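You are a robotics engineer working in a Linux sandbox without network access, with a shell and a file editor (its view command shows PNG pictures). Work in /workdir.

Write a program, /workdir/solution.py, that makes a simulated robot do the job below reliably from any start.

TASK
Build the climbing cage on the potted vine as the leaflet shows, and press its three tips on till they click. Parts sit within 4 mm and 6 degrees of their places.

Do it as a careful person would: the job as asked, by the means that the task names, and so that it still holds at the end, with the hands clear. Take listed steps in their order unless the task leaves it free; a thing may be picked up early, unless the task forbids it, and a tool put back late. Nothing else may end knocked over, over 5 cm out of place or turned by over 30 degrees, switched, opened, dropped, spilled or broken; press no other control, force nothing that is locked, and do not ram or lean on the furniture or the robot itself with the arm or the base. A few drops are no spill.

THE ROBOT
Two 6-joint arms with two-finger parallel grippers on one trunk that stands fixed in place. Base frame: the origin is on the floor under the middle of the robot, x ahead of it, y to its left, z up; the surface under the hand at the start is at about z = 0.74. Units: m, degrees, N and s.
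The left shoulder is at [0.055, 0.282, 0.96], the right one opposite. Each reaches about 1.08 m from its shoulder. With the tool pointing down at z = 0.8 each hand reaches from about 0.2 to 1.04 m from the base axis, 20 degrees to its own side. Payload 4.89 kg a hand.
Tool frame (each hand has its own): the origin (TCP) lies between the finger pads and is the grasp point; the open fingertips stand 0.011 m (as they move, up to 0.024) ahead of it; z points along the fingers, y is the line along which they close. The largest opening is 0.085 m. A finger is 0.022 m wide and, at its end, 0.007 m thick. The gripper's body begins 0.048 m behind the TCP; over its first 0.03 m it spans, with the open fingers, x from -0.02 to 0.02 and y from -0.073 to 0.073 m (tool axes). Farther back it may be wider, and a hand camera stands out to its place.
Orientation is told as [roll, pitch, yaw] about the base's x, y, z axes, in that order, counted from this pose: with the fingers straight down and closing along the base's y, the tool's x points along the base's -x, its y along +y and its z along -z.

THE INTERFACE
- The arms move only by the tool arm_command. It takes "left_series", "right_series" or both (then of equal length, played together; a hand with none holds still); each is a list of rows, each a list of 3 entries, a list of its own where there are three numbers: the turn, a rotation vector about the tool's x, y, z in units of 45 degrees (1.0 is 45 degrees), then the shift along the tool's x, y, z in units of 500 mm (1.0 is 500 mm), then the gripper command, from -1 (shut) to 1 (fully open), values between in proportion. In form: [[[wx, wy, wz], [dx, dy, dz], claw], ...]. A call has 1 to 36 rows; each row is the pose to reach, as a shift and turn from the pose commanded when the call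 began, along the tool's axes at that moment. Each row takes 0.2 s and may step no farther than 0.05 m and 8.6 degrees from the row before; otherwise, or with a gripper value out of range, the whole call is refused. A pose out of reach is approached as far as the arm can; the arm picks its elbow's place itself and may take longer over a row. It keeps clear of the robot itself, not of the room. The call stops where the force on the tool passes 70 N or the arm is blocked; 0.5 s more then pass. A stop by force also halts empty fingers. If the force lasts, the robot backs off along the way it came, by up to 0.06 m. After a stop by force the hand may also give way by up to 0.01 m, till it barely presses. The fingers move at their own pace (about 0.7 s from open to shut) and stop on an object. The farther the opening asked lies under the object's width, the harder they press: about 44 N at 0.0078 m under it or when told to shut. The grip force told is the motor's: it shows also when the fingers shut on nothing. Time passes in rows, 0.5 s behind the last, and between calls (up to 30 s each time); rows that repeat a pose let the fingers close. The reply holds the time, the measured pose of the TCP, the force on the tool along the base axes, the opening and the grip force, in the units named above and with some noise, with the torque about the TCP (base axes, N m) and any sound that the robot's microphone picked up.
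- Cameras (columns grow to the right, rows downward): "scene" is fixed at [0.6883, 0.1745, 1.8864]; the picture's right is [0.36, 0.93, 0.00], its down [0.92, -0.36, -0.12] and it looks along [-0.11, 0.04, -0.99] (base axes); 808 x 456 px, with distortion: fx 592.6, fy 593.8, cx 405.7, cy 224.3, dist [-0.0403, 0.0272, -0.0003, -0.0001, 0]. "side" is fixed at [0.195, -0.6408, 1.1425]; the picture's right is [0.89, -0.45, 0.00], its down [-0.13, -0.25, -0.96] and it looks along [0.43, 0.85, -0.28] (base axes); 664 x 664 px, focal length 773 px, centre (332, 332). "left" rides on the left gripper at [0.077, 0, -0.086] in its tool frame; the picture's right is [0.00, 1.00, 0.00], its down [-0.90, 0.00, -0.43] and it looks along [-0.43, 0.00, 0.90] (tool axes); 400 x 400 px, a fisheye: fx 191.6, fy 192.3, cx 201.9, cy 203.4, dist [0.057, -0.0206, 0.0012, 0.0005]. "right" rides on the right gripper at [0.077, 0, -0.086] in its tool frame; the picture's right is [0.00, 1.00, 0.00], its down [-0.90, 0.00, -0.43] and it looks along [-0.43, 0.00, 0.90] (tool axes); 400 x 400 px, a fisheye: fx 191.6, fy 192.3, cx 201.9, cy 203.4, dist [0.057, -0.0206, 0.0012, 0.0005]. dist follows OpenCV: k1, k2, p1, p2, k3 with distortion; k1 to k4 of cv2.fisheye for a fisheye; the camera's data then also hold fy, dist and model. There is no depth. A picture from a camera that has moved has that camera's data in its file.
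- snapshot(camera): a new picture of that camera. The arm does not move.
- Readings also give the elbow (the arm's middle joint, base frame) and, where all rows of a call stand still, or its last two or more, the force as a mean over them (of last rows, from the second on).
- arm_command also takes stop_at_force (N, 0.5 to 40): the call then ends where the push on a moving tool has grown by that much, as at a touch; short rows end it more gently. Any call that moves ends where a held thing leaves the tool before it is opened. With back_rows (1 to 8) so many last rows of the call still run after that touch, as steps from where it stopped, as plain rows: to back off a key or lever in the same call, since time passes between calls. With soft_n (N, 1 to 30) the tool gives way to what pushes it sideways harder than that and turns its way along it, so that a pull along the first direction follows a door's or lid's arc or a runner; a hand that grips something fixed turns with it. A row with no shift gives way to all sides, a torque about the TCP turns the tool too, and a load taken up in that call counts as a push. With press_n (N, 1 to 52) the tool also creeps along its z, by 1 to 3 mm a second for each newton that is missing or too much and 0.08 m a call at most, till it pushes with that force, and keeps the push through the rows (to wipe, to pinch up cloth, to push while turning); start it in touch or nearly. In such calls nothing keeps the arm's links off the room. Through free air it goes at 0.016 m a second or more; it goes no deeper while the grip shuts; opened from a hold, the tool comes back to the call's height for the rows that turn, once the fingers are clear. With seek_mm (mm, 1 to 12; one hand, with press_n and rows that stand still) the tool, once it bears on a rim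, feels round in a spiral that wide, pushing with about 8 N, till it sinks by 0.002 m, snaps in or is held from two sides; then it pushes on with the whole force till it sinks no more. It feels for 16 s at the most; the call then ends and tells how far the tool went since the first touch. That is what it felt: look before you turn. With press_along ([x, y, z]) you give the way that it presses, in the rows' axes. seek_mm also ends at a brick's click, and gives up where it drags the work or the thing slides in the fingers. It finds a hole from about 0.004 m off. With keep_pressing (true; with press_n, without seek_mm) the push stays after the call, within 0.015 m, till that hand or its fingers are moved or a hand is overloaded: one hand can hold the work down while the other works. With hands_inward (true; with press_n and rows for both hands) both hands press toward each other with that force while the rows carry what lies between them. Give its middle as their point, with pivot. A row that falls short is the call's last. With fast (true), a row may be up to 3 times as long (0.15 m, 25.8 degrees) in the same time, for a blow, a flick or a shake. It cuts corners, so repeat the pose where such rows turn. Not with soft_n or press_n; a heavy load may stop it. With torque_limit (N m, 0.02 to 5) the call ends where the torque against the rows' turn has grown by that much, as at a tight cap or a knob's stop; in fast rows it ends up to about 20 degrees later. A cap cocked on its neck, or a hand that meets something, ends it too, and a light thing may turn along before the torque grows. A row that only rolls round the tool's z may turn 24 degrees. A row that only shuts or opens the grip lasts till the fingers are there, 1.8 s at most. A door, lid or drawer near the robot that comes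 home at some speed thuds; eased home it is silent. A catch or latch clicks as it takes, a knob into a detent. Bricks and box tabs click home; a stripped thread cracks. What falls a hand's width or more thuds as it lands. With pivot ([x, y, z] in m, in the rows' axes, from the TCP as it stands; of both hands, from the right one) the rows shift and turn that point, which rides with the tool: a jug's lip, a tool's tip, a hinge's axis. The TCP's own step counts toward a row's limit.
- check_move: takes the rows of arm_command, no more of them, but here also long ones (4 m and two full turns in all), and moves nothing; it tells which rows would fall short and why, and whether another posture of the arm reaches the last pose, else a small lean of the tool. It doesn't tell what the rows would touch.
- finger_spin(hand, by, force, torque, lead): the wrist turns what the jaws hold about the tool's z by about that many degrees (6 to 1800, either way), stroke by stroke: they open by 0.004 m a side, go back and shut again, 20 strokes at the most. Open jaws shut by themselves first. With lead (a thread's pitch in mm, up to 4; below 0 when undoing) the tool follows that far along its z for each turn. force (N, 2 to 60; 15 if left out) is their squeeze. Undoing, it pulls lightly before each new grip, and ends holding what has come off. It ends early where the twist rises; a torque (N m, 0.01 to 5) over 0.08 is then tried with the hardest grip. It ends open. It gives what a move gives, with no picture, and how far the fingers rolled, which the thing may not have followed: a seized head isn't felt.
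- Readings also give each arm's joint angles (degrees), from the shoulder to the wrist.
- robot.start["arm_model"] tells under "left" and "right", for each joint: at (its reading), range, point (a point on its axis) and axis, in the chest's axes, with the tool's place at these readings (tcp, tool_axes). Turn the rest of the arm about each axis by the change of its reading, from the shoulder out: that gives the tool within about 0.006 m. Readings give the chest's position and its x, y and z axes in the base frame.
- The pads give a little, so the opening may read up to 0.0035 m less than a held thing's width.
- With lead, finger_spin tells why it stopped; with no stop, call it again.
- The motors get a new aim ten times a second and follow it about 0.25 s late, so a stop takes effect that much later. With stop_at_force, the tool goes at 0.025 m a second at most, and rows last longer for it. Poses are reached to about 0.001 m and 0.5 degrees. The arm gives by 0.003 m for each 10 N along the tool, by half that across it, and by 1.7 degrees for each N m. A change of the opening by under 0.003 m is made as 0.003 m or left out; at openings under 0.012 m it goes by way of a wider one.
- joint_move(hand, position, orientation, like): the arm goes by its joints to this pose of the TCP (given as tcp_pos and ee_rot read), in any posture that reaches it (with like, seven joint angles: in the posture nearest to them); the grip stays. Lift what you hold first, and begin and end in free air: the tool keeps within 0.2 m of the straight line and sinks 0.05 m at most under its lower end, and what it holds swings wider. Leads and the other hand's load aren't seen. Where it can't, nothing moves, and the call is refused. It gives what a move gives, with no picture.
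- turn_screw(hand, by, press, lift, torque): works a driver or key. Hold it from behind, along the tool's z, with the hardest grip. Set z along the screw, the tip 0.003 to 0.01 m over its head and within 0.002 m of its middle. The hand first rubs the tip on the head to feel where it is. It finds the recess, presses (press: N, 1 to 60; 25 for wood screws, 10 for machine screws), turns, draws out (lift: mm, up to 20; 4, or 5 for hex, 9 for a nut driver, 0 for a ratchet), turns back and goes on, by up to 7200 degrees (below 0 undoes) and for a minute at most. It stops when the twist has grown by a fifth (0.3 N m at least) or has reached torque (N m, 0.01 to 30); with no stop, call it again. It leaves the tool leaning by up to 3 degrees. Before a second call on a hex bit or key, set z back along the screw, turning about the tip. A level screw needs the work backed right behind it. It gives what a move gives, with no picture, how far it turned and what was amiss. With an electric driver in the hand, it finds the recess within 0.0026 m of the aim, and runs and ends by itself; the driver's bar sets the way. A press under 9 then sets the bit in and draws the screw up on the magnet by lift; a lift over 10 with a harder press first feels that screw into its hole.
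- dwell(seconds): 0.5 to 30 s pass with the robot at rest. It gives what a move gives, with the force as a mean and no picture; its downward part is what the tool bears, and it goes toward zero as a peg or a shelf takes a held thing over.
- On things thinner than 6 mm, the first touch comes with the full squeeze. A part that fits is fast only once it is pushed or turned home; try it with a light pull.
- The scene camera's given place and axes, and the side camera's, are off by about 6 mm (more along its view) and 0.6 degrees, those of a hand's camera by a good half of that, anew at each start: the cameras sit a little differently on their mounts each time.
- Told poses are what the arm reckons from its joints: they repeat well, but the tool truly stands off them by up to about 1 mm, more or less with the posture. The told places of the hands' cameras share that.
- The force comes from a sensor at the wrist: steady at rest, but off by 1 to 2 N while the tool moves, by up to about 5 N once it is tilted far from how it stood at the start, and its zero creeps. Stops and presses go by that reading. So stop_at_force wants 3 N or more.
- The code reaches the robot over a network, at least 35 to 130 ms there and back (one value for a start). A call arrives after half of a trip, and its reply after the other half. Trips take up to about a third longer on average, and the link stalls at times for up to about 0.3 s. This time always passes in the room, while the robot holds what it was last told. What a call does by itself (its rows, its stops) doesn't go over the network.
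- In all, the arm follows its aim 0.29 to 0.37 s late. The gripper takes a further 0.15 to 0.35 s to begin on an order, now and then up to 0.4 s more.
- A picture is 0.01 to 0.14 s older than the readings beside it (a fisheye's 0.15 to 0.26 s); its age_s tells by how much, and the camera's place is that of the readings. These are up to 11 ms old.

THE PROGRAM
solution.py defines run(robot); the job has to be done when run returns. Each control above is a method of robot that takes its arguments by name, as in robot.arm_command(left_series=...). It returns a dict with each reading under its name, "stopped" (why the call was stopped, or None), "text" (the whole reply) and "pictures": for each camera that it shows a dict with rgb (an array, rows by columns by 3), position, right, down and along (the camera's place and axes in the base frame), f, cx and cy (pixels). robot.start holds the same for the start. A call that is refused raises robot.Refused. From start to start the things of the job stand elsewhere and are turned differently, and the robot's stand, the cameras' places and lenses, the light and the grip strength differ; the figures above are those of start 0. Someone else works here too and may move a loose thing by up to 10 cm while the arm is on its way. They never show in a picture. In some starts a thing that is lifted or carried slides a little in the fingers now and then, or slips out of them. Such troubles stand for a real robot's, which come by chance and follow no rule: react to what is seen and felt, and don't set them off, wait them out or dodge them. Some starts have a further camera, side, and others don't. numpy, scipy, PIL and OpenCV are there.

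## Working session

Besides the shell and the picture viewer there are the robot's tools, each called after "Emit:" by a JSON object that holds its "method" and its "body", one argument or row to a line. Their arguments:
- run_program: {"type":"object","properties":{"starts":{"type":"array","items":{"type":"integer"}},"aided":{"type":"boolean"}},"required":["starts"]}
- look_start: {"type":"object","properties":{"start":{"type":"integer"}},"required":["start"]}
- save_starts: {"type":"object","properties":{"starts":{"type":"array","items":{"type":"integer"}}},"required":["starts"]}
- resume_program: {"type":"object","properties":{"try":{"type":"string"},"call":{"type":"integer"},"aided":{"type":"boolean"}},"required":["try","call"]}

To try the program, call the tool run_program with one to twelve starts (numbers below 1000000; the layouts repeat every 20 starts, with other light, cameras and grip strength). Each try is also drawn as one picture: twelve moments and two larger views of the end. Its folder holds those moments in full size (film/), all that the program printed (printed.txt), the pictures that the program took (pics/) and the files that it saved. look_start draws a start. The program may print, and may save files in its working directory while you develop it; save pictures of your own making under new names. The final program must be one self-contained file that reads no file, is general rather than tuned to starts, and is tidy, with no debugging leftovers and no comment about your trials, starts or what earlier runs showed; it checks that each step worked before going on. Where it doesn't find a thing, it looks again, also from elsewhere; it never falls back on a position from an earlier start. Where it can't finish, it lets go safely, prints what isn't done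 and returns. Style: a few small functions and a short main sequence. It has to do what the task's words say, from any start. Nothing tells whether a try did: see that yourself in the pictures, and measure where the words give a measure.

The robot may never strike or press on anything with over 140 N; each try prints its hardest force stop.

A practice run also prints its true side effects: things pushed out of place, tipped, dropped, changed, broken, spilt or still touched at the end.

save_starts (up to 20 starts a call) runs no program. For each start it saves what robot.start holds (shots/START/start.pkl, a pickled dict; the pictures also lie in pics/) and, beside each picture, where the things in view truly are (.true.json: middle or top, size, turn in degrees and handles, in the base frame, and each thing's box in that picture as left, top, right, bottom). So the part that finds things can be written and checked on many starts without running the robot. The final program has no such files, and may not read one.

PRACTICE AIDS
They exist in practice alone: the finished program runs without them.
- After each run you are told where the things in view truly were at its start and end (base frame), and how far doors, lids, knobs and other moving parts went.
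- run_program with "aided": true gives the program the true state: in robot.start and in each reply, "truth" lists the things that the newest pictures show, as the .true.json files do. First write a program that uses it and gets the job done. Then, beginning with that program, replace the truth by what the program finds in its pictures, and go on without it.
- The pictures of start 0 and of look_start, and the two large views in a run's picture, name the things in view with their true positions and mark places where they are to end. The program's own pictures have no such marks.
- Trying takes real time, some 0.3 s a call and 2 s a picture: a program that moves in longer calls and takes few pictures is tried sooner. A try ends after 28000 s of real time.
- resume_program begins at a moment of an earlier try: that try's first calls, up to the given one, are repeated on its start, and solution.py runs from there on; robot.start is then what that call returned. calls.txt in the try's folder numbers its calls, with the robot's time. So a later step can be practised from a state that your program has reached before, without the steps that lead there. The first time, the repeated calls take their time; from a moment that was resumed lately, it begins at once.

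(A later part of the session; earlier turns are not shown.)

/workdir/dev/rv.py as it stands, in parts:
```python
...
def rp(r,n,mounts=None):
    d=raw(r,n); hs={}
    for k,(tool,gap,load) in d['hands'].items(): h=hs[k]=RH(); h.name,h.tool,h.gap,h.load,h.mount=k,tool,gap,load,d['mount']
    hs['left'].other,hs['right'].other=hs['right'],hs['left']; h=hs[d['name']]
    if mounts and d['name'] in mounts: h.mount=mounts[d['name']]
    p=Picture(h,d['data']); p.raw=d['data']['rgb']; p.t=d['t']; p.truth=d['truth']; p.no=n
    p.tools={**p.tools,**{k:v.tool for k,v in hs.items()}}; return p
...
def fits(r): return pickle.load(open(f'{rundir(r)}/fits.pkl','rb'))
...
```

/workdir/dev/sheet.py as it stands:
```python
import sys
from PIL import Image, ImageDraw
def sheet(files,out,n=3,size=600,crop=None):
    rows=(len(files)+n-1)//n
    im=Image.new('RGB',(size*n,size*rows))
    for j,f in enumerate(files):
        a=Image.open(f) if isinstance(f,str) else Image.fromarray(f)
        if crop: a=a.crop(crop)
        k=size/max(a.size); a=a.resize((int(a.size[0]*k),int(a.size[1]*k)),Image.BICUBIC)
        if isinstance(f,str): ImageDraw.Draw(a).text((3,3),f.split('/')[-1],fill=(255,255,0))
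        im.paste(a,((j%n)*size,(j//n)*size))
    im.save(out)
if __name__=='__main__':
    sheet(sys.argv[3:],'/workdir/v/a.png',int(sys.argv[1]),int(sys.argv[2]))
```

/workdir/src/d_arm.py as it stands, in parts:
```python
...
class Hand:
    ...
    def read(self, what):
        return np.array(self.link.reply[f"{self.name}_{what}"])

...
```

```bash
cd /workdir; cat src/e_look.py
```

```text
# ---------------------------------------------------------------- looking round

CAMERA_PLACE = np.array([0.077, 0, -0.086])
CLEAR_SIGHT = np.array([-0.15, 0, 0.99])    # from the camera, well clear of the fingers
SIGHTS = [(-40, 25), (40, 25), (0, 0), (-85, 15), (85, 15), (0, 50)]
WIDE_REACHES = (12, 8, 6, 4, 3, 2, 2)


def sighting(target, heading, tilt, distance):
    """The tool pose from which the camera has the target in clear sight."""
    axes = tool_axes(heading, tilt)
    return pose(target - axes @ (distance * CLEAR_SIGHT + CAMERA_PLACE), axes)


def views(bench, hand, target, sights, distance):
    """Takes pictures of the target, one by one, from each sight (turn from the arm's heading, tilt) that is free."""
    park(bench, hand.other)
    space, heading = Space(bench, hand, NARROW, load=hand.load), hand.posture(pose(target, TOOL_DOWN))[2]
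    for swing, tilt in sights:
        tools = (sighting(target, heading + swing, tilt, d) for d in distance + np.arange(0, 0.2, 0.02))
        tool = next((tool for tool in tools if space.room(tool) > 20 * MM and tool[2, 3] > TABLE + 0.07), None)
        if tool is not None:
            travel(bench, hand, tool)
            yield hand.look()


def in_fingers(part):
    """The nudges that a held part may take: it can slide and swing between the pads."""
    between_pads = np.diag([3 * MM, 0.5 * MM, 3 * MM, *np.radians([0.7, 4, 0.7])])
    return riding(part.pose, pose(15 * MM * UP)) @ between_pads


def measure(bench, pictures, part=None, reaches=(6, 4, 3, 2, 2)):
    """Sees where the cage and a further part are, to each other above all; tells whether the cage is there."""
    bench.straighten()
    cage = bench.cage()
    whole = np.vstack([riding(piece.pose, bench.pot.pose) @ slack(2, 0.01, 2, 0.5) for piece in cage])
    leeway = np.c_[whole, block_diag(np.zeros((6, 6)), *[slack(0.4, 0.5, 1, 0.5)] * len(bench.mounted))]
    if part:
        leeway = block_diag(leeway, in_fingers(part) if part.holder else slack(1, 1, 1, 4))
    fit(cage + [part] * bool(part), pictures, leeway, reaches, wobble=1)
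    return np.median([piece.match for piece in cage]) > 0.35


def spot_pot(bench, pictures, centre, span):
    """Finds the pot, with what is mounted on it, within span of the centre."""
    former, found = bench.pot, []
    spin = bearing(former.pose[:, 0]) if former else 0
    rivals = islice(guesses(POT, pictures, [*centre[:2], TABLE + PEG_SEAT], [span, span, CELL]), 4)
    for guess in [group[0] for group in rivals] + ([former.pose] if former else []):
        bench.pot = Part(POT, pose([*guess[:2, 3], TABLE]) @ spun(spin + wrapped(bearing(guess[:, 0]) - spin, 120)))
        if measure(bench, pictures, reaches=(7, 5, 3, 3, 2, 2)):
            found.append((sum(part.evidence for part in bench.cage()), bench.pot))
    bench.pot = max(found, key=lambda entry: entry[0], default=(0, former))[1]
    bench.straighten()
    return bool(found)


def locate_pot(bench):
    """Finds the pot from high up, then from close by."""
    hands, pictures = [hand for hand in bench.hands[::-1] if not hand.load], []
    for ahead in (0.52, 0.42):
        for hand in hands:
            park(bench, hand.other)
            for across in (0.17, 0.02):
                travel(bench, hand, pose([ahead, 0.16 + hand.side * across, 1.11], tool_axes(0, 0)))
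                pictures.append(hand.look())
        if spot_pot(bench, pictures, (0.56, 0.17), 0.3):
            return check_pot(bench, hands[-1])
    raise Trouble("the potted vine is not to be seen")


def check_pot(bench, hand):
    middle = np.mean([part.middle for part in bench.cage()], 0)
    pictures = list(islice(views(bench, hand, middle, SIGHTS, 0.19), 3))
    if not spot_pot(bench, pictures, middle, 0.12):
        raise Trouble("the potted vine is not where it was")


def survey(bench, hand):
    """Pictures of the hand's side of the table."""
    targets = [np.array([0.62, bench.pot.pose[1, 3] + hand.side * across, TABLE]) for across in (0.12, 0.27, 0.40)]
    return [picture for target, sight in zip(targets, ((-35 * hand.side, 20), (0, 0), (35 * hand.side, 20)))
            for picture in views(bench, hand, target, [sight], 0.30)]


def take_stock(bench, hand, pictures, kinds):
    """Finds the loose parts of these kinds anew, on the hand's side of the pot."""
    bench.loose = [part for part in bench.loose if part.kind not in kinds]
    centre, span = (0.56, bench.pot.pose[1, 3] + 0.31 * hand.side, TABLE + 0.04), (0.3, 0.3, 0.036)
    for kind in filter(bench.missing, kinds):
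        found = find(kind, pictures, bench.things(), centre, span, bench.missing(kind))
        bench.loose += [part for part in found if part.match > 0.65 or not hand.calibrated]


def calibrate(bench, hand, kind):
    """Finds how the camera sits on the hand by looking at the same parts from several sides."""
    marks = [part for part in bench.loose if part.kind is kind]
    marks = [part for part in marks if apart(part.pose, marks[0].pose) < 0.14]
    if not marks:
        raise Trouble(f"no {kind.name} is to be seen")
    sights = [(-70, 15), (-20, 45), (0, -10), (30, 45), (80, 15)]
    pictures = list(views(bench, hand, np.mean([part.middle for part in marks], 0), sights, 0.2))
    error = fit(marks, pictures, block_diag(*[slack(10, 5)] * len(marks)), WIDE_REACHES, wobble=0.1, misplaced=5)
    if len(pictures) < 3 or min(part.match for part in marks) < 0.7:
        raise Trouble(f"the {hand.name} camera's views don't agree")
    hand.mount, hand.calibrated = hand.mount @ error, True
    return pictures


def locate_board(bench):
    """The stake board lies under the row of short stakes."""
    feet = sorted((p.pose[:3, 3] for p in bench.loose if p.kind is SHORT_STAKE and lean(p.pose) < 8), key=lambda f: f[1])
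    if len(feet) == 3 and abs(np.linalg.norm(feet[2] - feet[0]) - 2 * PEG_PITCH) < 6 * MM:
        bench.board = pose(np.mean(feet, 0)) @ spun(bearing(feet[2] - feet[0]) - 90)
    if bench.board is None:
        raise Trouble("the stake board is not to be made out")


def locate_parts(bench):
    for hand, kinds in zip(bench.hands, ([HOOP], [SHORT_STAKE, LONG_STAKE, TIP])):
        pictures = survey(bench, hand)
        if not hand.calibrated:
            take_stock(bench, hand, pictures, kinds[:2])
            pictures += calibrate(bench, hand, kinds[0])
        take_stock(bench, hand, pictures, kinds)
    locate_board(bench)


def inspect(bench, hand, part):
    """Looks at a loose part from close by to get its exact pose; tells whether it is there."""
    pictures, anchor = [], (part.pose @ np.linalg.inv(part.kind.attitudes[0]))[:3, 3]
    for picture in views(bench, hand, part.middle, SIGHTS, 0.17):
        pictures.append(picture)
        if len(pictures) > 1:
            found = find(part.kind, pictures, bench.things([part]), anchor, [0.03] * 3, 1, 27 if part.kind is TIP else 6)
            if found and found[0].match > 0.7:
                part.pose, part.match = found[0].pose, found[0].match
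                return True
    bench.lost_at = part.middle
    bench.loose.remove(part)
    return False


def search(bench, kind):
    """Looks the cage and the table over, from where a part went missing outward, till it finds one of the kind."""
    regions = [(np.array([x, y, TABLE + 0.04]), (0.15, 0.15, 0.04))
               for x in (0.33, 0.55, 0.77) for y in np.arange(-0.32, 0.8, 0.22)]
    regions += [(bench.pot.pose[:3, 3] + height * UP, (0.1, 0.1, 0.07)) for height in (0.12, 0.25)]
    start = bench.board[:3, 3] if bench.lost_at is None else bench.lost_at
    for centre, span in sorted(regions, key=lambda region: np.linalg.norm((region[0] - start)[:2])):
        hand = bench.hands_for(centre)[0]
        pictures = list(islice(views(bench, hand, centre, SIGHTS, 0.23), 3))
        for part in find(kind, pictures, bench.things(), centre, span, 1, 6) if pictures else ():
            bench.loose.append(part)
            if inspect(bench, bench.hands_for(part.middle)[0], part):
                return
    raise Trouble(f"a {kind.name} is nowhere to be found")


def watch(bench, hand, target, choice=0):
    """Brings the hand to where its camera sees the target from beside the other hand's."""
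    space = Space(bench, hand, NARROW)
    balls = bench.obstacles()
    balls = balls[np.linalg.norm(balls[:, :3] - target, axis=1) > 30 * MM]
    across = bearing(target - apply(hand.other.tool, CAMERA_PLACE))

    def worth(view):
        heading, tilt, distance = view
        tool = sighting(target, *view)
        sight = np.linspace(target, apply(tool, CAMERA_PLACE), 20)
        free = np.min(np.linalg.norm(sight[:, None] - balls[:, :3], axis=-1) - balls[:, 3], initial=10 * MM)
        askew = abs(abs(wrapped(heading - across)) - 100)
        return (space.merit(tool) - 100 * (space.room(tool) < 30 * MM) + 0.4 * free / MM
                - askew / 8 - distance / 0.02 - abs(tilt - 50) / 15)

    ranked = sorted(product(-hand.side * np.arange(-30, 106, 15), (30, 45, 58), (0.19, 0.22, 0.26)), key=worth)[::-1]
    travel(bench, hand, sighting(target, *ranked[4 * choice]))
```

```bash
cd /workdir; cat src/f_task.py
```

```text
# ---------------------------------------------------------------- choosing grasps

def backed(tool, distance):
    return tool @ pose(-distance * UP)


def keel_down(part):
    """A round part's pose, spun so that its x axis points as far down as it can."""
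    if part.kind is HOOP or lean(part.pose) < 10:
        return part.pose
    return part.pose @ spun(bearing(-part.pose[2, :2]))


def span(kind, grasp):
    """How wide the part is between the pads."""
    return 28 * MM if abs(grasp[2, 1]) > 0.7 else kind.width


def best_goal(bench, hand, kind, grasp, places, rise):
    """The best way to bring a part, held so, to one of the places: (merit, the part's pose there)."""
    space = Space(bench, hand, span(kind, grasp) + 10 * MM)
    goals = [place @ spun(a) for place in places for a in range(0, 360, 120 if kind is HOOP else 15)]
    tools = [goal @ grasp for goal in goals]
    merits = [space.merit(tool, shifted(tool, rise * UP), backed(tool, 50 * MM)) for tool in tools]
    return max(zip(merits, goals), key=lambda option: option[0], default=(-np.inf, None))


def ranked_grasps(bench, hand, part, grasps):
    """The grasps that there is room for, the best first: (merit, grasp)."""
    spaces = {width: Space(bench, hand, width + 12 * MM, [part]) for width in {span(part.kind, g) for _, g in grasps}}
    options, start = [], keel_down(part)
    for cost, grasp in grasps:
        tool, space = start @ grasp, spaces[span(part.kind, grasp)]
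        options.append((space.merit(tool, backed(tool, 50 * MM), shifted(tool, 40 * MM * UP)) - cost, grasp))
    return sorted((option for option in options if option[0] > -np.inf), key=lambda option: -option[0])


def best_grasp(bench, hand, part, grasps, places):
    """The grasp that has the most room both here and at one of the places, or None."""
    options = ((merit + best_goal(bench, hand, part.kind, grasp, places, 70 * MM)[0], grasp)
               for merit, grasp in ranked_grasps(bench, hand, part, grasps))
    options = islice((option for option in options if option[0] > -np.inf), 8)
    return max(options, key=lambda option: option[0], default=(0, None))[1]


def free_spots(bench, kind):
    """Poses for laying a part on the bare table in front, so that it can be taken for mounting."""
    balls, size, spots = bench.obstacles(), np.ptp(kind.core, axis=0).max() / 2 + 55 * MM, []
    lying = np.eye(4) if kind is HOOP else pose(kind.width / 2 * UP, turn("y", 90)) @ pose(-kind.core.mean(0))
    for x, across in product((0.40, 0.34), (0.27, 0.19, 0.35, 0.12)):
        place = np.array([x, bench.pot.pose[1, 3] + (across if kind is HOOP else -across), 0])
        floor = bench.floor(place + np.outer([0, size], [1, 0, 0]))
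        if np.linalg.norm(balls[:, :2] - place[:2], axis=1).min() > size and np.ptp(floor) < MM:
            spots += [pose(place + floor[0] * UP) @ spun(heading) @ lying for heading in (0, -40, -80, 40)]
    usable = (s for s in spots if ranked_grasps(bench, bench.hands_for(s[:3, 3])[0], Part(kind, s), kind.grasps))
    return [shifted(spot, 1.5 * MM * UP) for spot in islice(usable, 6)]


def next_post(bench, hand, kind):
    """The farthest post that still lacks such a part."""
    return max(bench.free_posts(kind), key=lambda post: np.linalg.norm(bench.seat(kind, post)[0][:3, 3] - hand.base))


def posts_under(bench, kind, part_pose):
    """The free posts (one at most) whose spigots are inside a part at that pose."""
    seats = {post: bench.seat(kind, post) for post in bench.free_posts(kind)}
    return [post for post, (seat, standing) in seats.items() if lean(part_pose) < 10
            and apart(part_pose, shifted(seat, 0.3 * standing * UP)) < 0.45 * standing]


# ---------------------------------------------------------------- taking and laying down

def holds(hand):
    return hand.load is not None and hand.gap > hand.load.kind.width - 4 * MM


def take(bench, hand, part, grasp):
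    """Shuts the fingers on a loose part."""
    tool, width = keel_down(part) @ grasp, span(part.kind, grasp)
    hand.opening = width + 12 * MM
    travel(bench, hand, backed(tool, 50 * MM))
    seen = Part(part.kind, part.pose)
    fit([seen], [hand.look().among(bench.things([part]))], slack(1.5, 2), (4, 3, 2))
    if seen.match < 0.45 or np.linalg.norm(seen.middle - part.middle) > 3 * MM:
        raise Trouble(f"the {part.kind.name} is not where it was")
    hand.move(backed(tool, 20 * MM), step=10 * MM)
    reached = hand.feel(tool, 6, 2.5 * MM) < 4 * MM
    held = np.linalg.inv(hand.tool) @ keel_down(part)
    if reached:
        hand.grip(0)
    if not reached or abs(hand.gap - width) > 3.5 * MM:
        hand.grip(width + 12 * MM)
        raise Trouble(f"the fingers missed the {part.kind.name}")
    bench.loose.remove(part)
    part.pose, part.holder, hand.load = held, hand, part


def lift(hand):
    hand.move(shifted(hand.tool, 25 * MM * UP), step=4 * MM)
    hand.move(shifted(hand.tool, 25 * MM * UP), step=10 * MM)


def let_go(bench, hand):
    """Opens the fingers a little and draws them back; the part counts as loose again."""
    part, hand.load = hand.load, None
    part.pose, part.holder = hand.tool @ part.pose, None
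    bench.loose.append(part)
    hand.grip(hand.gap + 10 * MM)
    hand.move(backed(hand.tool, 50 * MM), step=8 * MM)
    hand.opening = NARROW


def lay_down(bench, hand):
    kind, grasp = hand.load.kind, np.linalg.inv(hand.load.pose)
    park(bench, hand.other)
    spots = free_spots(bench, kind)
    for height in (0, 5 * MM, 15 * MM):
        merit, spot = best_goal(bench, hand, kind, grasp, [shifted(s, height * UP) for s in spots], 50 * MM)
        if merit > -np.inf:
            travel(bench, hand, shifted(spot @ grasp, 30 * MM * UP))
            hand.feel(shifted(spot @ grasp, -(height + 1.5 * MM) * UP), 4)
            return let_go(bench, hand)
    raise Trouble(f"there is no room to lay the {kind.name} down")


def take_for_mounting(bench, hand, part):
    """Takes the part in a grasp fit for mounting it, after laying it elsewhere if need be; tells whether it could."""
    kind = part.kind
    for _ in range(3):
        if not inspect(bench, hand, part):
            raise Trouble(f"the {kind.name} is not where it was")
        post, = posts_under(bench, kind, part.pose) or [next_post(bench, hand, kind)]
        grasp = best_grasp(bench, hand, part, kind.grasps, [bench.seat(kind, post)[0]])
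        if grasp is not None:
            take(bench, hand, part, grasp)
            return True
        grasp = best_grasp(bench, hand, part, kind.rough_grasps, free_spots(bench, kind))
        if grasp is None:
            return False
        take(bench, hand, part, grasp)
        lift(hand)
        lay_down(bench, hand)
    return False


def fetch(bench, kind):
    """Gives the hand that has taken a part of the kind."""
    while bench.missing(kind) > 0:
        search(bench, kind)
    parts = [part for part in bench.loose if part.kind is kind]
    for part in sorted(parts, key=lambda p: (apart(pose(p.middle * [1, 1, 0]), pose(bench.pot.middle * [1, 1, 0])) > 0.1, p.middle[1])):
        for hand in bench.hands_for(part.middle):
            if take_for_mounting(bench, hand, part):
                return hand
    raise Trouble(f"there is no room to take a {kind.name}")


# ---------------------------------------------------------------- mounting

def look_with_both(bench, hand, reaches):
    part, pictures = hand.load, [hand.look(), hand.other.snapshot()]
    if not holds(hand):
        raise Trouble(f"the {part.kind.name} slipped out")
    former = part.pose
    for swing in (0, 20, -20):
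        part.pose = pose(15 * MM * UP, turn("y", swing)) @ pose(-15 * MM * UP) @ former
        if measure(bench, pictures, part, reaches) and part.match > 0.5:
            return
    part.pose = former
    raise Trouble(f"the {part.kind.name} and the cage can't be made out")


def line_up(bench, hand, post, spin):
    """Brings the held part right over its spigots; gives the tool's pose for the part seated."""
    part = hand.load
    for attempt in range(5):
        look_with_both(bench, hand, WIDE_REACHES[2 * bool(attempt):])
        seat, standing = bench.seat(part.kind, post)
        tool = seat @ spin @ np.linalg.inv(part.pose)
        now, hover = hand.tool @ part.pose, shifted(seat, (standing + 7 * MM) * UP)
        if apart(now, hover) < 2 * MM and lean(now) < 1.5:
            return tool
        hand.move(shifted(tool, (standing + 7 * MM) * UP), step=5 * MM)
    raise Trouble(f"the {part.kind.name} won't line up")


def try_on(bench, hand, post, view):
    """Lowers the held part onto its spigots, with the other hand's camera looking on."""
    part = hand.load
    seat, standing = bench.seat(part.kind, post)
    merit, goal = best_goal(bench, hand, part.kind, np.linalg.inv(part.pose), [seat], 70 * MM)
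    if merit == -np.inf:
        raise Trouble(f"there is no room to mount the {part.kind.name}")
    travel(bench, hand, shifted(goal @ np.linalg.inv(part.pose), (standing + 28 * MM) * UP))
    watch(bench, hand.other, seat[:3, 3] + standing * UP, view)
    for _ in range(2):
        tool = line_up(bench, hand, post, np.linalg.inv(seat) @ goal)
        hand.move(shifted(tool, (standing + 3 * MM) * UP), step=2 * MM)
        if hand.feel(shifted(tool, -2 * MM * UP), 5) < (13 if part.kind is TIP else 7) * MM and holds(hand):
            return
        hand.move(shifted(tool, (standing + 7 * MM) * UP), step=4 * MM)
    raise Trouble(f"the {part.kind.name} won't go on")


def set_on(bench, hand, post):
    """Tries the part on, a second time with the cage found anew and watched from elsewhere."""
    lift(hand)
    try:
        try_on(bench, hand, post, 0)
    except Trouble:
        if not holds(hand):
            raise
        lift(hand)
        check_pot(bench, hand.other)
        park(bench, hand.other)
        try_on(bench, hand, post, 1)


def press_home(bench, hand):
    """Pushes the held tip down; tells whether it clicked."""
    heard = len(bench.link.heard)
    for force in (20, 30):
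        hand.feel(shifted(hand.tool, -35 * MM * UP), force, MM)
        if any("snap" in sound or "click" in sound for sound in bench.link.heard[heard:]):
            return True
    return False


def mount(bench, hand):
    """Puts the held part in its place and sees that it sits there."""
    part, kind = hand.load, hand.load.kind
    posts = posts_under(bench, kind, hand.tool @ part.pose)
    post, = posts or [next_post(bench, hand, kind)]
    if posts and kind is TIP:
        watch(bench, hand.other, bench.seat(kind, post)[0][:3, 3])
    else:
        set_on(bench, hand, post)
    clicked = kind is TIP and press_home(bench, hand)
    let_go(bench, hand)
    measure(bench, [hand.look(), hand.other.snapshot()], part)
    if not clicked and (part.match < 0.4 or apart(part.pose, bench.seat(kind, post)[0]) > 3.5 * MM):
        raise Trouble(f"the {kind.name} does not sit in its place")
    bench.loose.remove(part)
    bench.mounted.append((post, part))


# ---------------------------------------------------------------- the job

def stand_back(bench):
    """Draws the hands back from whatever they were at and parks them."""
    for hand in bench.hands:
        if hand.load and not holds(hand):
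            bench.lost_at, hand.load = hand.tool[:3, 3], None
            hand.grip(NARROW)
        if hand.load:
            lift(hand)
        elif Space(bench, hand, hand.gap).room(hand.tool) < 15 * MM:
            hand.move(backed(hand.tool, 50 * MM), step=8 * MM)
        hand.opening = 0 if hand.load else NARROW
    for hand in sorted(bench.hands, key=lambda hand: -hand.side * hand.tool[1, 3]):
        park(bench, hand)


def empty_hands(bench):
    for hand in bench.hands:
        if holds(hand):
            lay_down(bench, hand)


def build(bench):
    """Takes its bearings, then mounts what is still to be mounted."""
    stand_back(bench)
    locate_pot(bench)
    empty_hands(bench)
    locate_parts(bench)
    for kind in LEAFLET[len(bench.mounted):]:
        mount(bench, fetch(bench, kind))


def run(robot):
    bench, setbacks = Bench(robot), []
    while len(bench.mounted) < len(LEAFLET) and setbacks.count(len(bench.mounted)) < PATIENCE:
        try:
            build(bench)
        except Trouble as trouble:
            print(f"Setback: {trouble}.")
            setbacks.append(len(bench.mounted))
    for step in (stand_back, empty_hands, stand_back):
        with suppress(Trouble):
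            step(bench)
    undone = [kind.name for kind in LEAFLET[len(bench.mounted):]]
    print(f"Not mounted: {', '.join(undone)}." if undone else "The cage is built and its tips are pressed on.")
```

```bash
cd /workdir; cat dev/mk.sh dev/dbg.py dev/rv.py dev/lg.sh dev/t_cal.py; ls runs | tail -30
```

```text
#!/bin/bash
cd /workdir; cat src/[a-z]_*.py > solution.py
[ "$1" != final ] && cat dev/dbg.py >> solution.py
python3 -c "import solution" && wc -l solution.py

# ======== debugging hooks (not part of the final program)
import pickle, sys, traceback, time as _time
np.set_printoptions(precision=1,suppress=True,linewidth=200)
_log=open('log.txt','w'); _pics=[]; _state={'calls':0}
def L(*a): print(*a,file=_log,flush=True)
def _d(p):
    return f"{p.kind.name}{'*' if p.holder else ''} {p.pose[:3,3]*1e3} lean {lean(p.pose):.1f}/{bearing(p.pose[:3,2]):.0f} m{p.match:.2f}/{p.edges}"
def _t(p): return p and (p.kind.name,p.pose.tolist(),p.holder and p.holder.name)
_ask=Link.ask
def ask(s,c,**k):
    r=_ask(s,c,**k); _state['calls']+=1
    for h in re.findall(r"heard: (.*)",r['text']): L(f'  ** heard {h} call {_state["calls"]}'); _state.setdefault('heard',[]).append(h)
    _state['truth']=r.get('truth')
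    return r
Link.ask=ask
_follow=Hand.follow
def follow(s,path,**o):
    r=_follow(s,path,**o); rep=s.link.reply; o={k:v for k,v in o.items() if k!='press_along'}
    L(f"  t{rep['time']} #{_state['calls']} {s.name[0]} n{len(path)} {o or ''} at {s.tool[:3,3]*1e3} err {(s.tool[:3,3]-path[-1][:3,3])*1e3} F{s.read('ft_force')} gap {s.gap*1e3:.1f} j6 {s.read('joint angles')[6]:.0f}",'|'+rep['stopped'][:140] if rep['stopped'] else '')
    return r
Hand.follow=follow
_pinit=Picture.__init__
def pinit(s,hand,data):
    _pinit(s,hand,data); s.no=len(_pics); _pics.append(0)
    d=dict(name=hand.name,hands={h.name:(h.tool,h.gap,bool(h.load)) for h in (hand,hand.other)},data=dict(data),mount=hand.mount.copy(),t=hand.link.reply['time'],truth=_state.get('truth'))
    with open(f'p{s.no:03d}.pkl','wb') as f: pickle.dump(d,f)
Picture.__init__=pinit
_fit=fit; _quiet=[0]; _fits=[]
def _keep(pictures,parts,before,others=()):
    _fits.append(dict(pics=[p.no for p in pictures],mounts={p.hand.name:p.hand.mount.copy() for p in pictures},parts=[_t(p) for p in parts],before=before,others=[_t(p) for p in others],grades=[(p.match,p.edges) for p in parts]))
    pickle.dump(_fits,open('fits.pkl','wb'))
def fit(parts,pictures,*a,**k):
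    before=[p.pose.copy() for p in parts]; r=_fit(parts,pictures,*a,**k)
    if not _quiet[0]:
        _keep(pictures,parts,before)
        mv=lambda p,b:f"moved {(p.pose[:3,3]-b[:3,3])*1e3} {lean(p.pose,b[:3,2]):.1f}deg"
        if len(parts)==1: L(f' fit#{len(_fits)-1}',[q.no for q in pictures],_d(parts[0]),mv(parts[0],before[0]))
        else: L(f' fit#{len(_fits)-1}',[q.no for q in pictures],f'{parts[0].pose[:3,3]*1e3}',' '.join(f'{p.match:.2f}/{p.edges}' for p in parts[:-1]),'|',_d(parts[-1]),mv(parts[-1],before[-1]))
        if k.get('misplaced'): L(' mount',r[:3,3]*1e3,Rotation.from_matrix(r[:3,:3]).as_rotvec(degrees=True))
    return r
_find=find
def find(kind,pictures,*a,**k):
    _quiet[0]+=1
    try: r=_find(kind,pictures,*a,**k)
    finally: _quiet[0]-=1
    _keep(pictures,r,None)
    L(f' find#{len(_fits)-1}',kind.name,[q.no for q in pictures],'; '.join(_d(p)[len(kind.name):] for p in r)); return r
def _save(b):
    st=dict(start={k:b.link.reply[k] for k in ('arm_model','chest position')},pot=_t(b.pot),board=None if b.board is None else b.board.tolist(),loose=[_t(p) for p in b.loose],
        mounted=[(q,_t(p)) for q,p in b.mounted],hands=[(h.mount.tolist(),h.opening,_t(h.load)) for h in b.hands])
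    pickle.dump(st,open(f's{_state["calls"]:04d}.pkl','wb'))
def _wrap(name):
    f=globals()[name]
    def g(*a,**k):
        L('==',name,f'#{_state["calls"]}',*[x.name if isinstance(x,(Kind,Hand)) else _d(x) for x in a if isinstance(x,(Kind,Hand,Part))])
        if a and isinstance(a[0],Bench):
            _state['bench']=a[0]
            if name in ('fetch','mount','build','take','lay_down'): _save(a[0])
        try: return f(*a,**k)
        except Trouble as e:
            if not getattr(e,'said',0): L('!! TROUBLE',name,e); _state.setdefault('tr',[]).append(f"#{_state['calls']} {str(e)[:70]}"); e.said=1
            raise
    globals()[name]=g
for _n in ('build','locate_pot','check_pot','locate_parts','calibrate','fetch','inspect','take','lay_down','mount','try_on','let_go','press_home','search'):
    if _n in globals(): _wrap(_n)
_run=run
def run(robot):
    try: _run(robot)
    except Exception: L(traceback.format_exc()); print('EXC',traceback.format_exc()[-120:])
    finally:
        print('troubles',[t.split()[0] for t in _state.get('tr',[])],'heard',_state.get('heard'),'mounted',len(_state['bench'].mounted),'cpu',round(_time.process_time()))
import sys,glob,json,time,pickle,os; sys.path.insert(0,'/workdir/dev'); os.chdir('/workdir')
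for f in sorted(glob.glob('/workdir/src/[a-z]_*.py')): exec(compile(open(f).read(),f,'exec'))
from sheet import sheet
np.set_printoptions(precision=2,suppress=True,linewidth=170)
KINDS={k.name:k for k in (LONG_STAKE,SHORT_STAKE,HOOP,TIP,POT)}
class RH: pass
def rundir(r): return sorted(glob.glob(f'runs/{r}'.replace('_','_start') if '_' in r else f'runs/{r}*'))[-1]
def raw(r,n): return pickle.load(open(f'{rundir(r)}/p{n:03d}.pkl','rb'))
def npics(r): return len(glob.glob(f'{rundir(r)}/p[0-9]*.pkl'))
def rp(r,n,mounts=None):
    d=raw(r,n); hs={}
    for k,(tool,gap,load) in d['hands'].items(): h=hs[k]=RH(); h.name,h.tool,h.gap,h.load,h.mount=k,tool,gap,load,d['mount']
    hs['left'].other,hs['right'].other=hs['right'],hs['left']; h=hs[d['name']]
    if mounts and d['name'] in mounts: h.mount=mounts[d['name']]
    p=Picture(h,d['data']); p.raw=d['data']['rgb']; p.t=d['t']; p.truth=d['truth']; p.no=n
    p.tools={**p.tools,**{k:v.tool for k,v in hs.items()}}; return p
def mounts(r):
    m={}
    for f in fits(r): m.update(f['mounts'])
    return m
def fits(r): return pickle.load(open(f'{rundir(r)}/fits.pkl','rb'))
def mk(t): return Part(KINDS[t[0]],np.array(t[1]),t[2])
def draw(p,parts,z=3,crop=True,others=()):
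    im=cv2.resize((255*(p.raw/255.)**.7).astype(np.uint8),None,fx=z,fy=z,interpolation=cv2.INTER_CUBIC); al=[]
    m=cv2.resize(p.open_view,None,fx=z,fy=z,interpolation=cv2.INTER_NEAREST); im[m==0,2]=np.maximum(im[m==0,2],90)
    p=p.among([*parts,*others])
    for part in parts:
        pts,px,out,_=outline(p,part)
        if not len(px): continue
        off,ok=edge_offsets(p,part.kind.colour,px,out,2)
        for uv,o,k in zip(px,off,ok):
            a=(uv+.5)*z; al.append(a); cv2.circle(im,(int(a[0]),int(a[1])),1 if z>2 else 0,(255,255,255) if k and abs(o)<1 else (255,0,255),-1)
    if not crop or not al: return im
    al=np.array(al); c=(al.min(0)+al.max(0))/2; h=(np.ptp(al,axis=0).max()/2+10*z)
    return cv2.getRectSubPix(im,(int(2*h),int(2*h)),tuple(c))
def show(args,crop=True,size=500,ncol=3):
    ims=[]
    for no in args:
        if '_' in no or (len(no)==3 and no[0]=='0'): r=no; continue
        if no.startswith('p'): ims.append(draw(rp(r,int(no[1:])),[],crop=False)); continue
        f=fits(r)[int(no)]
        for n in f['pics']: ims.append(draw(rp(r,n,f['mounts']),[mk(t) for t in f['parts']],crop=crop,others=[mk(t) for t in f['others']]))
    sheet(ims,'v/a.png',min(ncol,len(ims)),size)
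def state(r,call):
    st=pickle.load(open(f'{rundir(r)}/s{call:04d}.pkl','rb')); rob=RH(); rob.start=dict(st['start']); b=Bench(rob)
    for h in b.hands: put(h,h.rest)
    b.pot=mk(st['pot']); b.board=np.array(st['board']); b.loose=[mk(t) for t in st['loose']]; b.mounted=[(p,mk(t)) for p,t in st['mounted']]
    for h,(m,o,l) in zip(b.hands,st['hands']):
        h.mount=np.array(m); h.load=l and mk(l)
        if l: h.load.holder=h
    return b
def put(h,T,gap=.02):
    h.link.reply.update({h.name+'_tcp_pos':T[:3,3].tolist(),h.name+'_ee_rot':Rotation.from_matrix(T[:3,:3]@TOOL_DOWN).as_euler('xyz',degrees=True).tolist(),h.name+'_finger_gap':gap})
if __name__=='__main__':
    a=sys.argv[1:]; show([x for x in a if x!='-f'],'-f' not in a,int(os.environ.get('S',500)),int(os.environ.get('N',3)))
#!/bin/bash
# short view of a run's log: lg.sh run [from-pattern]
d=$(ls -d /workdir/runs/$(echo $1 | sed "s/_/_start/")$([[ $1 == *_* ]] || echo "*") | tail -1)
grep -v "^  t.* [lr] n[0-9]*  at.*j6 -\?[0-9]* $" $d/log.txt | grep -v '^  File\|^    ' | sed -n "/${2:-.}/,\$p" | cut -c1-${W:-260} | ${H:-tail} -${N:-70}
exec(open('/workdir/dev/rv.py').read().split("if __name__")[0])
for s in map(int,sys.argv[1:]):
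    r=f'009_{s}'; F=fits(r); M=mounts(r); pot=mk(F[0]['parts'][0]); out=[]
    for name,k,ns,cs in (('left',HOOP,F[1]['pics'],F[2]['pics']),('right',SHORT_STAKE,F[4]['pics'],F[6]['pics'])):
        side=1 if name=='left' else -1; I={name:np.eye(4)}
        f=find(k,[rp(r,n,I) for n in ns],[pot],[0.56,pot.pose[1,3]+side*.27,TABLE+.04],(.3,.3,.036),LEAFLET.count(k))
        if k is HOOP: f=[min(f,key=lambda p:apart(p,mk(F[2]['parts'][0]).pose) if 0 else np.linalg.norm(p.middle-mk(F[2]['parts'][0]).middle))]
        for mode in (0,1):
            parts=[copy(p) for p in f]; m=np.eye(4); lee=block_diag(*[slack(10,5)]*len(parts)); t=time.time()
            for nn,re_ in ([(cs,(12,8,6,4,3,2,2))] if mode==0 else [(ns,(4,3,2)),(ns+cs,(12,8,6,4,3,2,2))]):
                m=m@fit(parts,[rp(r,n,{name:m}) for n in nn],lee,re_,wobble=.1,misplaced=5)
                if mode and nn is ns: pre=np.linalg.norm((np.linalg.inv(M[name])@m)[:3,3])*1e3
            e=np.linalg.inv(M[name])@m
            out.append(f"{name[0]}{mode} {np.linalg.norm(e[:3,3])*1e3:.1f}mm {np.degrees(Rotation.from_matrix(e[:3,:3]).magnitude()):.2f} m{min(p.match for p in parts):.2f}"+(f' pre{pre:.1f}/{np.linalg.norm(M[name][:3,3])*1e3:.1f}' if mode else ''))
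    print(s,' | '.join(out),flush=True)
005_start0
006_start0
007_start0
008_start0
009_start1
009_start10
009_start11
009_start12
009_start2
009_start3
009_start4
009_start5
009_start6
009_start7
009_start8
009_start9
010_start0
011_start0
012_start13
012_start14
012_start15
012_start16
012_start17
012_start18
012_start19
012_start20
012_start23
012_start31
012_start32
012_start4
```

```bash
cd /workdir; cat dev/fake.py; for s in 14 17 23 15 18; do echo == $s; N=40 dev/lg.sh 012_start$s 2>/dev/null | head -40; done
```

```text
"""fake.py layout [seed] : kinematic stand-in with synthetic pictures; smoke test only"""
import sys,os,json,pickle,time
import numpy as np, cv2
lay=int(sys.argv[1]); seed=int(sys.argv[2]) if len(sys.argv)>2 else 0; DROP=float(os.environ.get('DROP',0))
os.makedirs(f'/tmp/fake{lay}',exist_ok=True)
s0=pickle.load(open(f'/workdir/shots/{lay}/start.pkl','rb')); things={}
for c in ['scene','side','left','right']:
    for t in json.load(open(f'/workdir/shots/{lay}/pics/000_{c}.true.json'))['things']: things[(t['name'],tuple(t['centre']))]=t
os.chdir(f'/tmp/fake{lay}'); os.system('rm -f *.pkl')
S={}; exec(compile(open('/workdir/solution.py').read(),'solution.py','exec'),S); g=type('G',(),S); rng=np.random.default_rng(seed)
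pose,turn,apply,Part,spun,UP=(S[k] for k in 'pose turn apply Part spun UP'.split())
NOM=pose([.077,0,-.086],np.array([[0,1,0],[-.9026,0,-.4305],[-.4305,0,.9026]]).T)
COL={'long stake':(50,95,55),'hoop':(50,95,55),'potted vine':(50,95,55),'short stake':(150,170,80),'tip':(200,100,40)}
def lying(kind,xy,z=.74):
    if kind is g.HOOP: return pose([*xy,z])@spun(rng.uniform(0,360))
    return pose([*xy,z+kind.width/2],turn('yz',90,rng.uniform(0,360)))@pose(-kind.core.mean(0))
class Robot:
    class Refused(Exception): pass
    def __init__(s):
        s.t=0; s.parts=[]; s.held={}; s.heard=None; s.done=[]
        cs=lambda n:[np.array(k[1]) for k in things if k[0]==n]
        t=[t for k,t in things.items() if k[0]=='potted vine'][0]; yaw=[v for k,v in t.items() if 'yaw' in k or 'turn' in k][0]
        s.pot=Part(g.POT,pose([*t['centre'][:2],.74])@spun(yaw+90))
        a=cs('short stake')+[c-[.058,0,0] for c in cs('long stake')]; mid=np.array([np.median([c[0] for c in a]),(min(c[1] for c in a)+max(c[1] for c in a))/2,.749]); s.mid=mid
        for y in (-.062,0,.062): s.parts+=[Part(g.SHORT_STAKE,pose(mid+[0,y,0])),Part(g.LONG_STAKE,pose(mid+[.058,y,0]))]
        s.parts+=[Part(g.HOOP,lying(g.HOOP,c[:2],.749)) for c in cs('cage hoop')]
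        tips=cs('stake tip'); tips+=[mid+[-.12,.04*i,0] for i in range(3-len(tips))]
        s.parts+=[Part(g.TIP,lying(g.TIP,c[:2],s.floor(c,.012))) for c in tips]
        s.tool={h:pose(s0[h+'_tcp_pos'],turn('xyz',s0[h+'_ee_rot'])@g.TOOL_DOWN) for h in ('left','right')}; s.gap={'left':.085,'right':.085}
        s.start={**s0,**s.reply()}
    def floor(s,c,m=0): return .749 if (abs(c[:2]-s.mid[:2])<g.BOARD_HALF+m).all() else .74
    def reply(s,stopped=None):
        r={'time':round(s.t,1),'stopped':stopped,'text':f'heard: {s.heard}' if s.heard else ''}; s.heard=None
        for h,T in s.tool.items():
            r.update({h+'_tcp_pos':T[:3,3].tolist(),h+'_ee_rot':g.Rotation.from_matrix(T[:3,:3]@g.TOOL_DOWN).as_euler('xyz',degrees=True).tolist(),h+'_finger_gap':s.gap[h],h+'_ft_force':[0.,0,0],h+'_joint angles':[0.]*7})
        return r
    def dwell(s,seconds): s.t+=seconds+.5; return s.reply()
    def seat_of(s,p):
        for z in ([.19,.267] if p.kind is g.HOOP else [g.LEVELS[p.kind]]):
            for d in ([0*UP] if p.kind is g.HOOP else g.THIRDS):
                c=apply(s.pot.pose,.055*d+z*UP); e=p.pose[:3,3]-c
                if np.hypot(*e[:2])<.003 and -.01<e[2]<.02: return c
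    def arm_command(s,left_series=None,right_series=None,**o):
        h='left' if left_series else 'right'; rows=left_series or right_series; T0=s.tool[h].copy(); prev=np.eye(4); assert 1<=len(rows)<=36
        for w,d,c in rows:
            st=pose(np.array(d)*.5,g.Rotation.from_rotvec(np.array(w)*45,degrees=True).as_matrix()); e=np.linalg.inv(prev)@st; prev=st; s.t+=.2
            if np.linalg.norm(e[:3,3])>.05 or np.degrees(g.Rotation.from_matrix(e[:3,:3]).magnitude())>8.6 or abs(c)>1: raise s.Refused('row too long')
            s.tool[h]=T0@st; want=.085*(c+1)/2
            if h in s.held:
                p,rel=s.held[h]; p.pose=s.tool[h]@rel; c=s.seat_of(p)
                if want>s.gap[h]:
                    del s.held[h]; s.gap[h]=want
                    if c is not None: p.pose[:3,3]=c; s.done.append(p)
                elif c is not None and o.get('stop_at_force',0)>15:
                    if p.pose[2,3]-c[2]>.002: s.heard='snap'
                    s.tool[h]=T0=g.shifted(s.tool[h],c-p.pose[:3,3]); p.pose=s.tool[h]@rel; return s.reply('force')
                elif c is not None and 'stop_at_force' in o and p.pose[2,3]-c[2]<(.007 if p.kind is g.TIP else 0): return s.reply('force')
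                elif c is None and rng.random()<DROP:
                    xy=p.middle[:2]+rng.normal(0,.03,2); v=xy-s.pot.pose[:2,3]; xy=s.pot.pose[:2,3]+v*max(1,.16/np.linalg.norm(v))
                    p.pose=lying(p.kind,xy,s.floor(xy,.03)); del s.held[h]; s.gap[h]=want; s.heard='thud'; print('dropped',p.kind.name,xy); return s.reply('left the tool')
            else:
                s.gap[h]=want
                for p in s.parts:
                    q=apply(np.linalg.inv(s.tool[h])@p.pose,p.kind.core)
                    if want<.005 and ((abs(q[:,0])<.013)&(abs(q[:,1])<.008)&(abs(q[:,2]-.008)<.018)).any():
                        s.held[h]=(p,np.linalg.inv(s.tool[h])@p.pose); s.gap[h]=.028 if p.kind is g.TIP and abs(s.held[h][1][1,2])>.7 else p.kind.width
        s.t+=.7; return s.reply()
    def snapshot(s,camera):
        d=dict(s0['pictures'][camera]); F=s.tool[camera]@NOM; d.update(position=F[:3,3].copy(),right=F[:3,0],down=F[:3,1],along=F[:3,2]); F=F@g.nudge([.002,-.001,.003,.003,0,-.004])
        P=g.Picture.__new__(g.Picture); P.focal=np.array([d['f'],d['fy']]); P.centre=np.array([d['cx'],d['cy']]); P.distortion=np.r_[d['dist'][::-1],1]
        im=np.full((400,400,3),190,np.float32); Z=np.full((400,400),9,np.float32)
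        for p in [s.pot]+s.parts:
            q=apply(np.linalg.inv(F)@p.pose,p.kind.skin[:,:3]); ix=np.clip(np.round(P.project(q)).astype(int),0,399); z=np.full((400,400),9,np.float32); z[ix[:,1],ix[:,0]]=np.linalg.norm(q,axis=1)
            z=cv2.morphologyEx(z,cv2.MORPH_OPEN,np.ones((5,5),np.uint8)); m=z<Z; im[m]=COL[p.kind.name]; Z[m]=z[m]
        d['rgb']=np.clip(cv2.GaussianBlur(cv2.dilate(im,np.ones((1,1))),(0,0),.8)+rng.normal(0,2,im.shape),0,255).astype(np.uint8)
        return {'pictures':{camera:d},'text':''}
r=Robot(); S['run'](r); print('layout',lay,'done',len(r.done),'t',round(r.t))
== 14
== 17
== 23
== 15
== 18
```

```bash
cd /workdir; for s in 14 17 23; do echo == $s; H=head N=22 W=420 dev/lg.sh 012_$s ; done; cat runs/012_start14/printed.txt | head
```

```text
== 14
== build #0
== locate_pot #2
 fit#0 [0, 1, 2, 3] potted vine [639.6 126.3 740.2] lean 0.0/179 m0.57/220 moved [-1.4  0.8  0.2] 0.0deg
== check_pot #15 left
 fit#1 [4, 5, 6] potted vine [644.2 124.8 739.5] lean 0.0/-35 m0.66/365 moved [-0.2 -2.7 -0.5] 0.0deg
 fit#2 [4, 5, 6] potted vine [643.6 124.8 739.7] lean 0.0/-7 m0.64/358 moved [ 4.  -1.6 -0.3] 0.0deg
== locate_parts #24
 find#3 hoop [7, 8, 9]  [674.1 351.  744.8] lean 0.4/91 m0.95/1199;  [666.2 547.9 743.8] lean 0.4/-152 m0.94/870
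== calibrate #33 left hoop
 fit#4 [10, 11, 12, 13, 14] hoop [672.5 349.  749.3] lean 0.2/90 m0.92/2352 moved [-1.6 -2.1  4.5] 0.3deg
 mount [-2.9  0.9 -3.8] [-0.   0.2  0.1]
 find#5 hoop [7, 8, 9, 10, 11, 12, 13, 14]  [672.8 349.1 749.1] lean 0.1/88 m0.94/3531;  [664.8 545.2 749.1] lean 0.1/104 m0.92/1943
 find#6 short stake [15, 16, 17]  [ 672.  -178.4  772.3] lean 1.1/156 m0.75/255;  [ 669.5 -123.2  776.4] lean 0.6/172 m0.62/208;  [674.5 -65.4 772.4] lean 3.6/-155 m0.58/197
 find#7 long stake [15, 16, 17]  [ 716.4 -123.8  771.9] lean 2.8/13 m0.65/305;  [ 720.9 -178.1  772.5] lean 1.2/15 m0.61/209;  [ 721.5 -177.3  874.4] lean 179.4/-78 m0.49/172
== calibrate #59 right short stake
 fit#8 [18, 19, 20, 21, 22] [ 687.9 -172.7  758.3] 0.20/125 0.29/176 | short stake [687.  -66.5 758.4] lean 1.3/-74 m0.26/159 moved [ 12.5  -1.1 -14. ] 3.6deg
 mount [-4.6 -8.5 34.8] [-0.3  0.6  0.2]
!! TROUBLE calibrate the right camera's views don't agree
== build #74
== locate_pot #75
 fit#9 [23, 24, 25, 26] potted vine [638.7 125.5 740.4] lean 0.0/-58 m0.57/225 moved [ 1.7 -0.   0.4] 0.0deg
 fit#10 [23, 24, 25, 26] potted vine [640.5 125.3 740.3] lean 0.0/-173 m0.56/220 moved [-6.4  0.4  0.3] 0.0deg
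== 17
== build #0
== locate_pot #2
 fit#0 [0, 1, 2, 3] potted vine [570.3 125.4 740.2] lean 0.0/45 m0.50/229 moved [ 1.3 -0.2  0.2] 0.0deg
== check_pot #15 left
 fit#1 [4, 5, 6] potted vine [569.1 127.2 739.8] lean 0.0/70 m0.69/389 moved [-3.3  2.6 -0.2] 0.0deg
 fit#2 [4, 5, 6] potted vine [568.9 127.2 739.8] lean 0.0/57 m0.69/389 moved [-1.4  1.9 -0.2] 0.0deg
== locate_parts #24
 find#3 hoop [7, 8, 9]  [657.7 388.2 747.8] lean 0.5/8 m0.91/1197;  [646.9 611.2 751.3] lean 1.8/70 m0.89/603
== calibrate #33 left hoop
 fit#4 [10, 11, 12, 13, 14] hoop [659.  392.7 749. ] lean 0.1/31 m0.89/2274 moved [1.3 4.5 1.3] 0.4deg
 mount [3.8 1.4 1.6] [-0.4  0.2  0.2]
 find#5 hoop [7, 8, 9, 10, 11, 12, 13, 14]  [659.2 392.7 748.8] lean 0.1/25 m0.90/3505;  [648.1 620.3 749. ] lean 0.0/-27 m0.89/1413
 find#6 short stake [15, 16, 17]  [636.9  -4.8 738.9] lean 2.0/74 m0.74/186;  [642.6 -66.  735.2] lean 3.3/59 m0.68/207;  [ 657.4 -125.5  714.1] lean 2.9/20 m0.70/184
 find#7 long stake [15, 16, 17]  [713.6 -53.1 720.1] lean 5.8/27 m0.91/349;  [ 721.6 -120.8  718.9] lean 3.8/13 m0.87/347;  [700.9   7.6 733.6] lean 2.2/52 m0.67/235
== calibrate #58 right short stake
 fit#8 [18, 19, 20, 21, 22] [634.6   8.4 738.5] 0.55/319 0.61/378 | short stake [ 647.9 -115.6  733.8] lean 1.1/-90 m0.68/432 moved [-9.5  9.8 19.7] 3.5deg
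 mount [  9.4 -10.9  -0.6] [-0.2  1.   0.7]
!! TROUBLE calibrate the right camera's views don't agree
== build #73
== locate_pot #74
 fit#9 [23, 24, 25, 26] potted vine [572.6 127.9 739.9] lean 0.0/150 m0.52/234 moved [-0.1  0.7 -0.1] 0.0deg
 fit#10 [23, 24, 25, 26] potted vine [572.3 128.  739.9] lean 0.0/53 m0.52/231 moved [ 3.4  0.8 -0.1] 0.0deg
== 23
== build #0
== locate_pot #2
 fit#0 [0, 1, 2, 3] potted vine [610.7 252.3 740.3] lean 0.0/124 m0.49/217 moved [ 0.5 -0.1  0.3] 0.0deg
== check_pot #15 left
 fit#1 [4, 5, 6] potted vine [616.3 251.8 739. ] lean 0.0/165 m0.59/334 moved [ 1.   1.6 -1. ] 0.0deg
 fit#2 [4, 5, 6] potted vine [615.8 252.  739. ] lean 0.0/-60 m0.59/333 moved [ 5.2 -0.4 -1. ] 0.0deg
== locate_parts #24
 find#3 hoop [7, 8, 9]  [658.8 467.1 742.5] lean 0.6/12 m0.93/1083;  [672.4 650.5 742.7] lean 0.4/-3 m0.93/975
== calibrate #33 left hoop
 fit#4 [10, 11, 12, 13, 14] hoop [657.7 464.6 749.3] lean 0.1/-112 m0.90/2235 moved [-1.2 -2.5  6.8] 0.7deg
 mount [-2.   1.1 -7.4] [-0.3 -0.1  0.1]
 find#5 hoop [7, 8, 9, 10, 11, 12, 13, 14]  [657.8 464.7 749.2] lean 0.1/-103 m0.91/3341;  [671.9 648.3 749.7] lean 0.1/-96 m0.90/2303
 find#6 short stake [15, 16, 17]  [676.6 -35.  778.3] lean 2.2/165 m0.60/203;  [675.7  20.4 781.3] lean 3.7/-166 m0.45/144;  [719.  108.  774.4] lean 60.2/-142 m0.44/93
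 find#7 long stake [15, 16, 17]  [724.9 -34.6 768.7] lean 0.6/42 m0.65/233;  [723.4 -34.  873.7] lean 175.8/-10 m0.60/212;  [720.4  22.4 763.5] lean 7.2/-151 m0.47/162
== calibrate #59 right short stake
 fit#8 [18, 19, 20, 21, 22] [686.8 -26.8 764.6] 0.31/201 | short stake [686.   24.9 781.6] lean 7.1/-80 m0.27/194 moved [10.3  4.5  0.3] 7.8deg
 mount [  1.1 -11.   40.6] [-0.6  0.2  0.1]
!! TROUBLE calibrate the right camera's views don't agree
== build #74
== locate_pot #75
 fit#9 [23, 24, 25, 26] potted vine [611.4 251.6 740.4] lean 0.0/-21 m0.44/193 moved [ 1.3 -0.8  0.4] 0.0deg
 fit#10 [23, 24, 25, 26] potted vine [612.6 251.8 740.4] lean 0.0/-165 m0.45/194 moved [-3.2 -0.2  0.4] 0.0deg
Setback: the right camera's views don't agree.
Setback: the right camera's views don't agree.
Setback: the right camera's views don't agree.
Setback: the right camera's views don't agree.
Setback: the right camera's views don't agree.
Not mounted: long stake, long stake, long stake, hoop, short stake, short stake, short stake, hoop, tip, tip, tip.
troubles ['#74', '#131', '#188', '#245', '#302'] heard None mounted 0 cpu 69
```

```bash
cd /workdir; cat > /tmp/a.py <<'E'
exec(open('/workdir/dev/rv.py').read().split("if __name__")[0])
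for r in ['012_14','012_17','012_23','012_13','009_3']:
    F=fits(r)
    for f in F[:9]:
        if f['parts'] and f['parts'][0][0]=='short stake' and len(f['pics'])in(3,5):
            print(r,[ (rp(r,n).told[:3,3]*1e3).round().tolist() for n in f['pics']])
E
python3 /tmp/a.py; python3 dev/rv.py -f 012_14 p15 p16 p17 p18 p19 p20 p21 p22
```

```text
012_14 [[552.0, -121.0, 1004.0], [576.0, -156.0, 1038.0], [500.0, -195.0, 1004.0]]
012_14 [[624.0, -56.0, 1001.0], [511.0, -107.0, 936.0], [676.0, -121.0, 1057.0], [556.0, -235.0, 936.0], [676.0, -202.0, 1001.0]]
012_17 [[551.0, -119.0, 1005.0], [577.0, -154.0, 1038.0], [500.0, -193.0, 1004.0]]
012_17 [[594.0, -2.0, 955.0], [486.0, -64.0, 892.0], [652.0, -62.0, 993.0], [544.0, -188.0, 891.0], [660.0, -142.0, 956.0]]
012_23 [[571.0, -3.0, 1003.0], [580.0, -36.0, 1037.0], [486.0, -95.0, 1004.0]]
012_23 [[618.0, 50.0, 1007.0], [514.0, -16.0, 942.0], [679.0, -5.0, 1044.0], [578.0, -136.0, 942.0], [692.0, -85.0, 1007.0]]
009_3 [[569.0, -5.0, 1005.0], [579.0, -38.0, 1037.0], [486.0, -97.0, 1005.0]]
```

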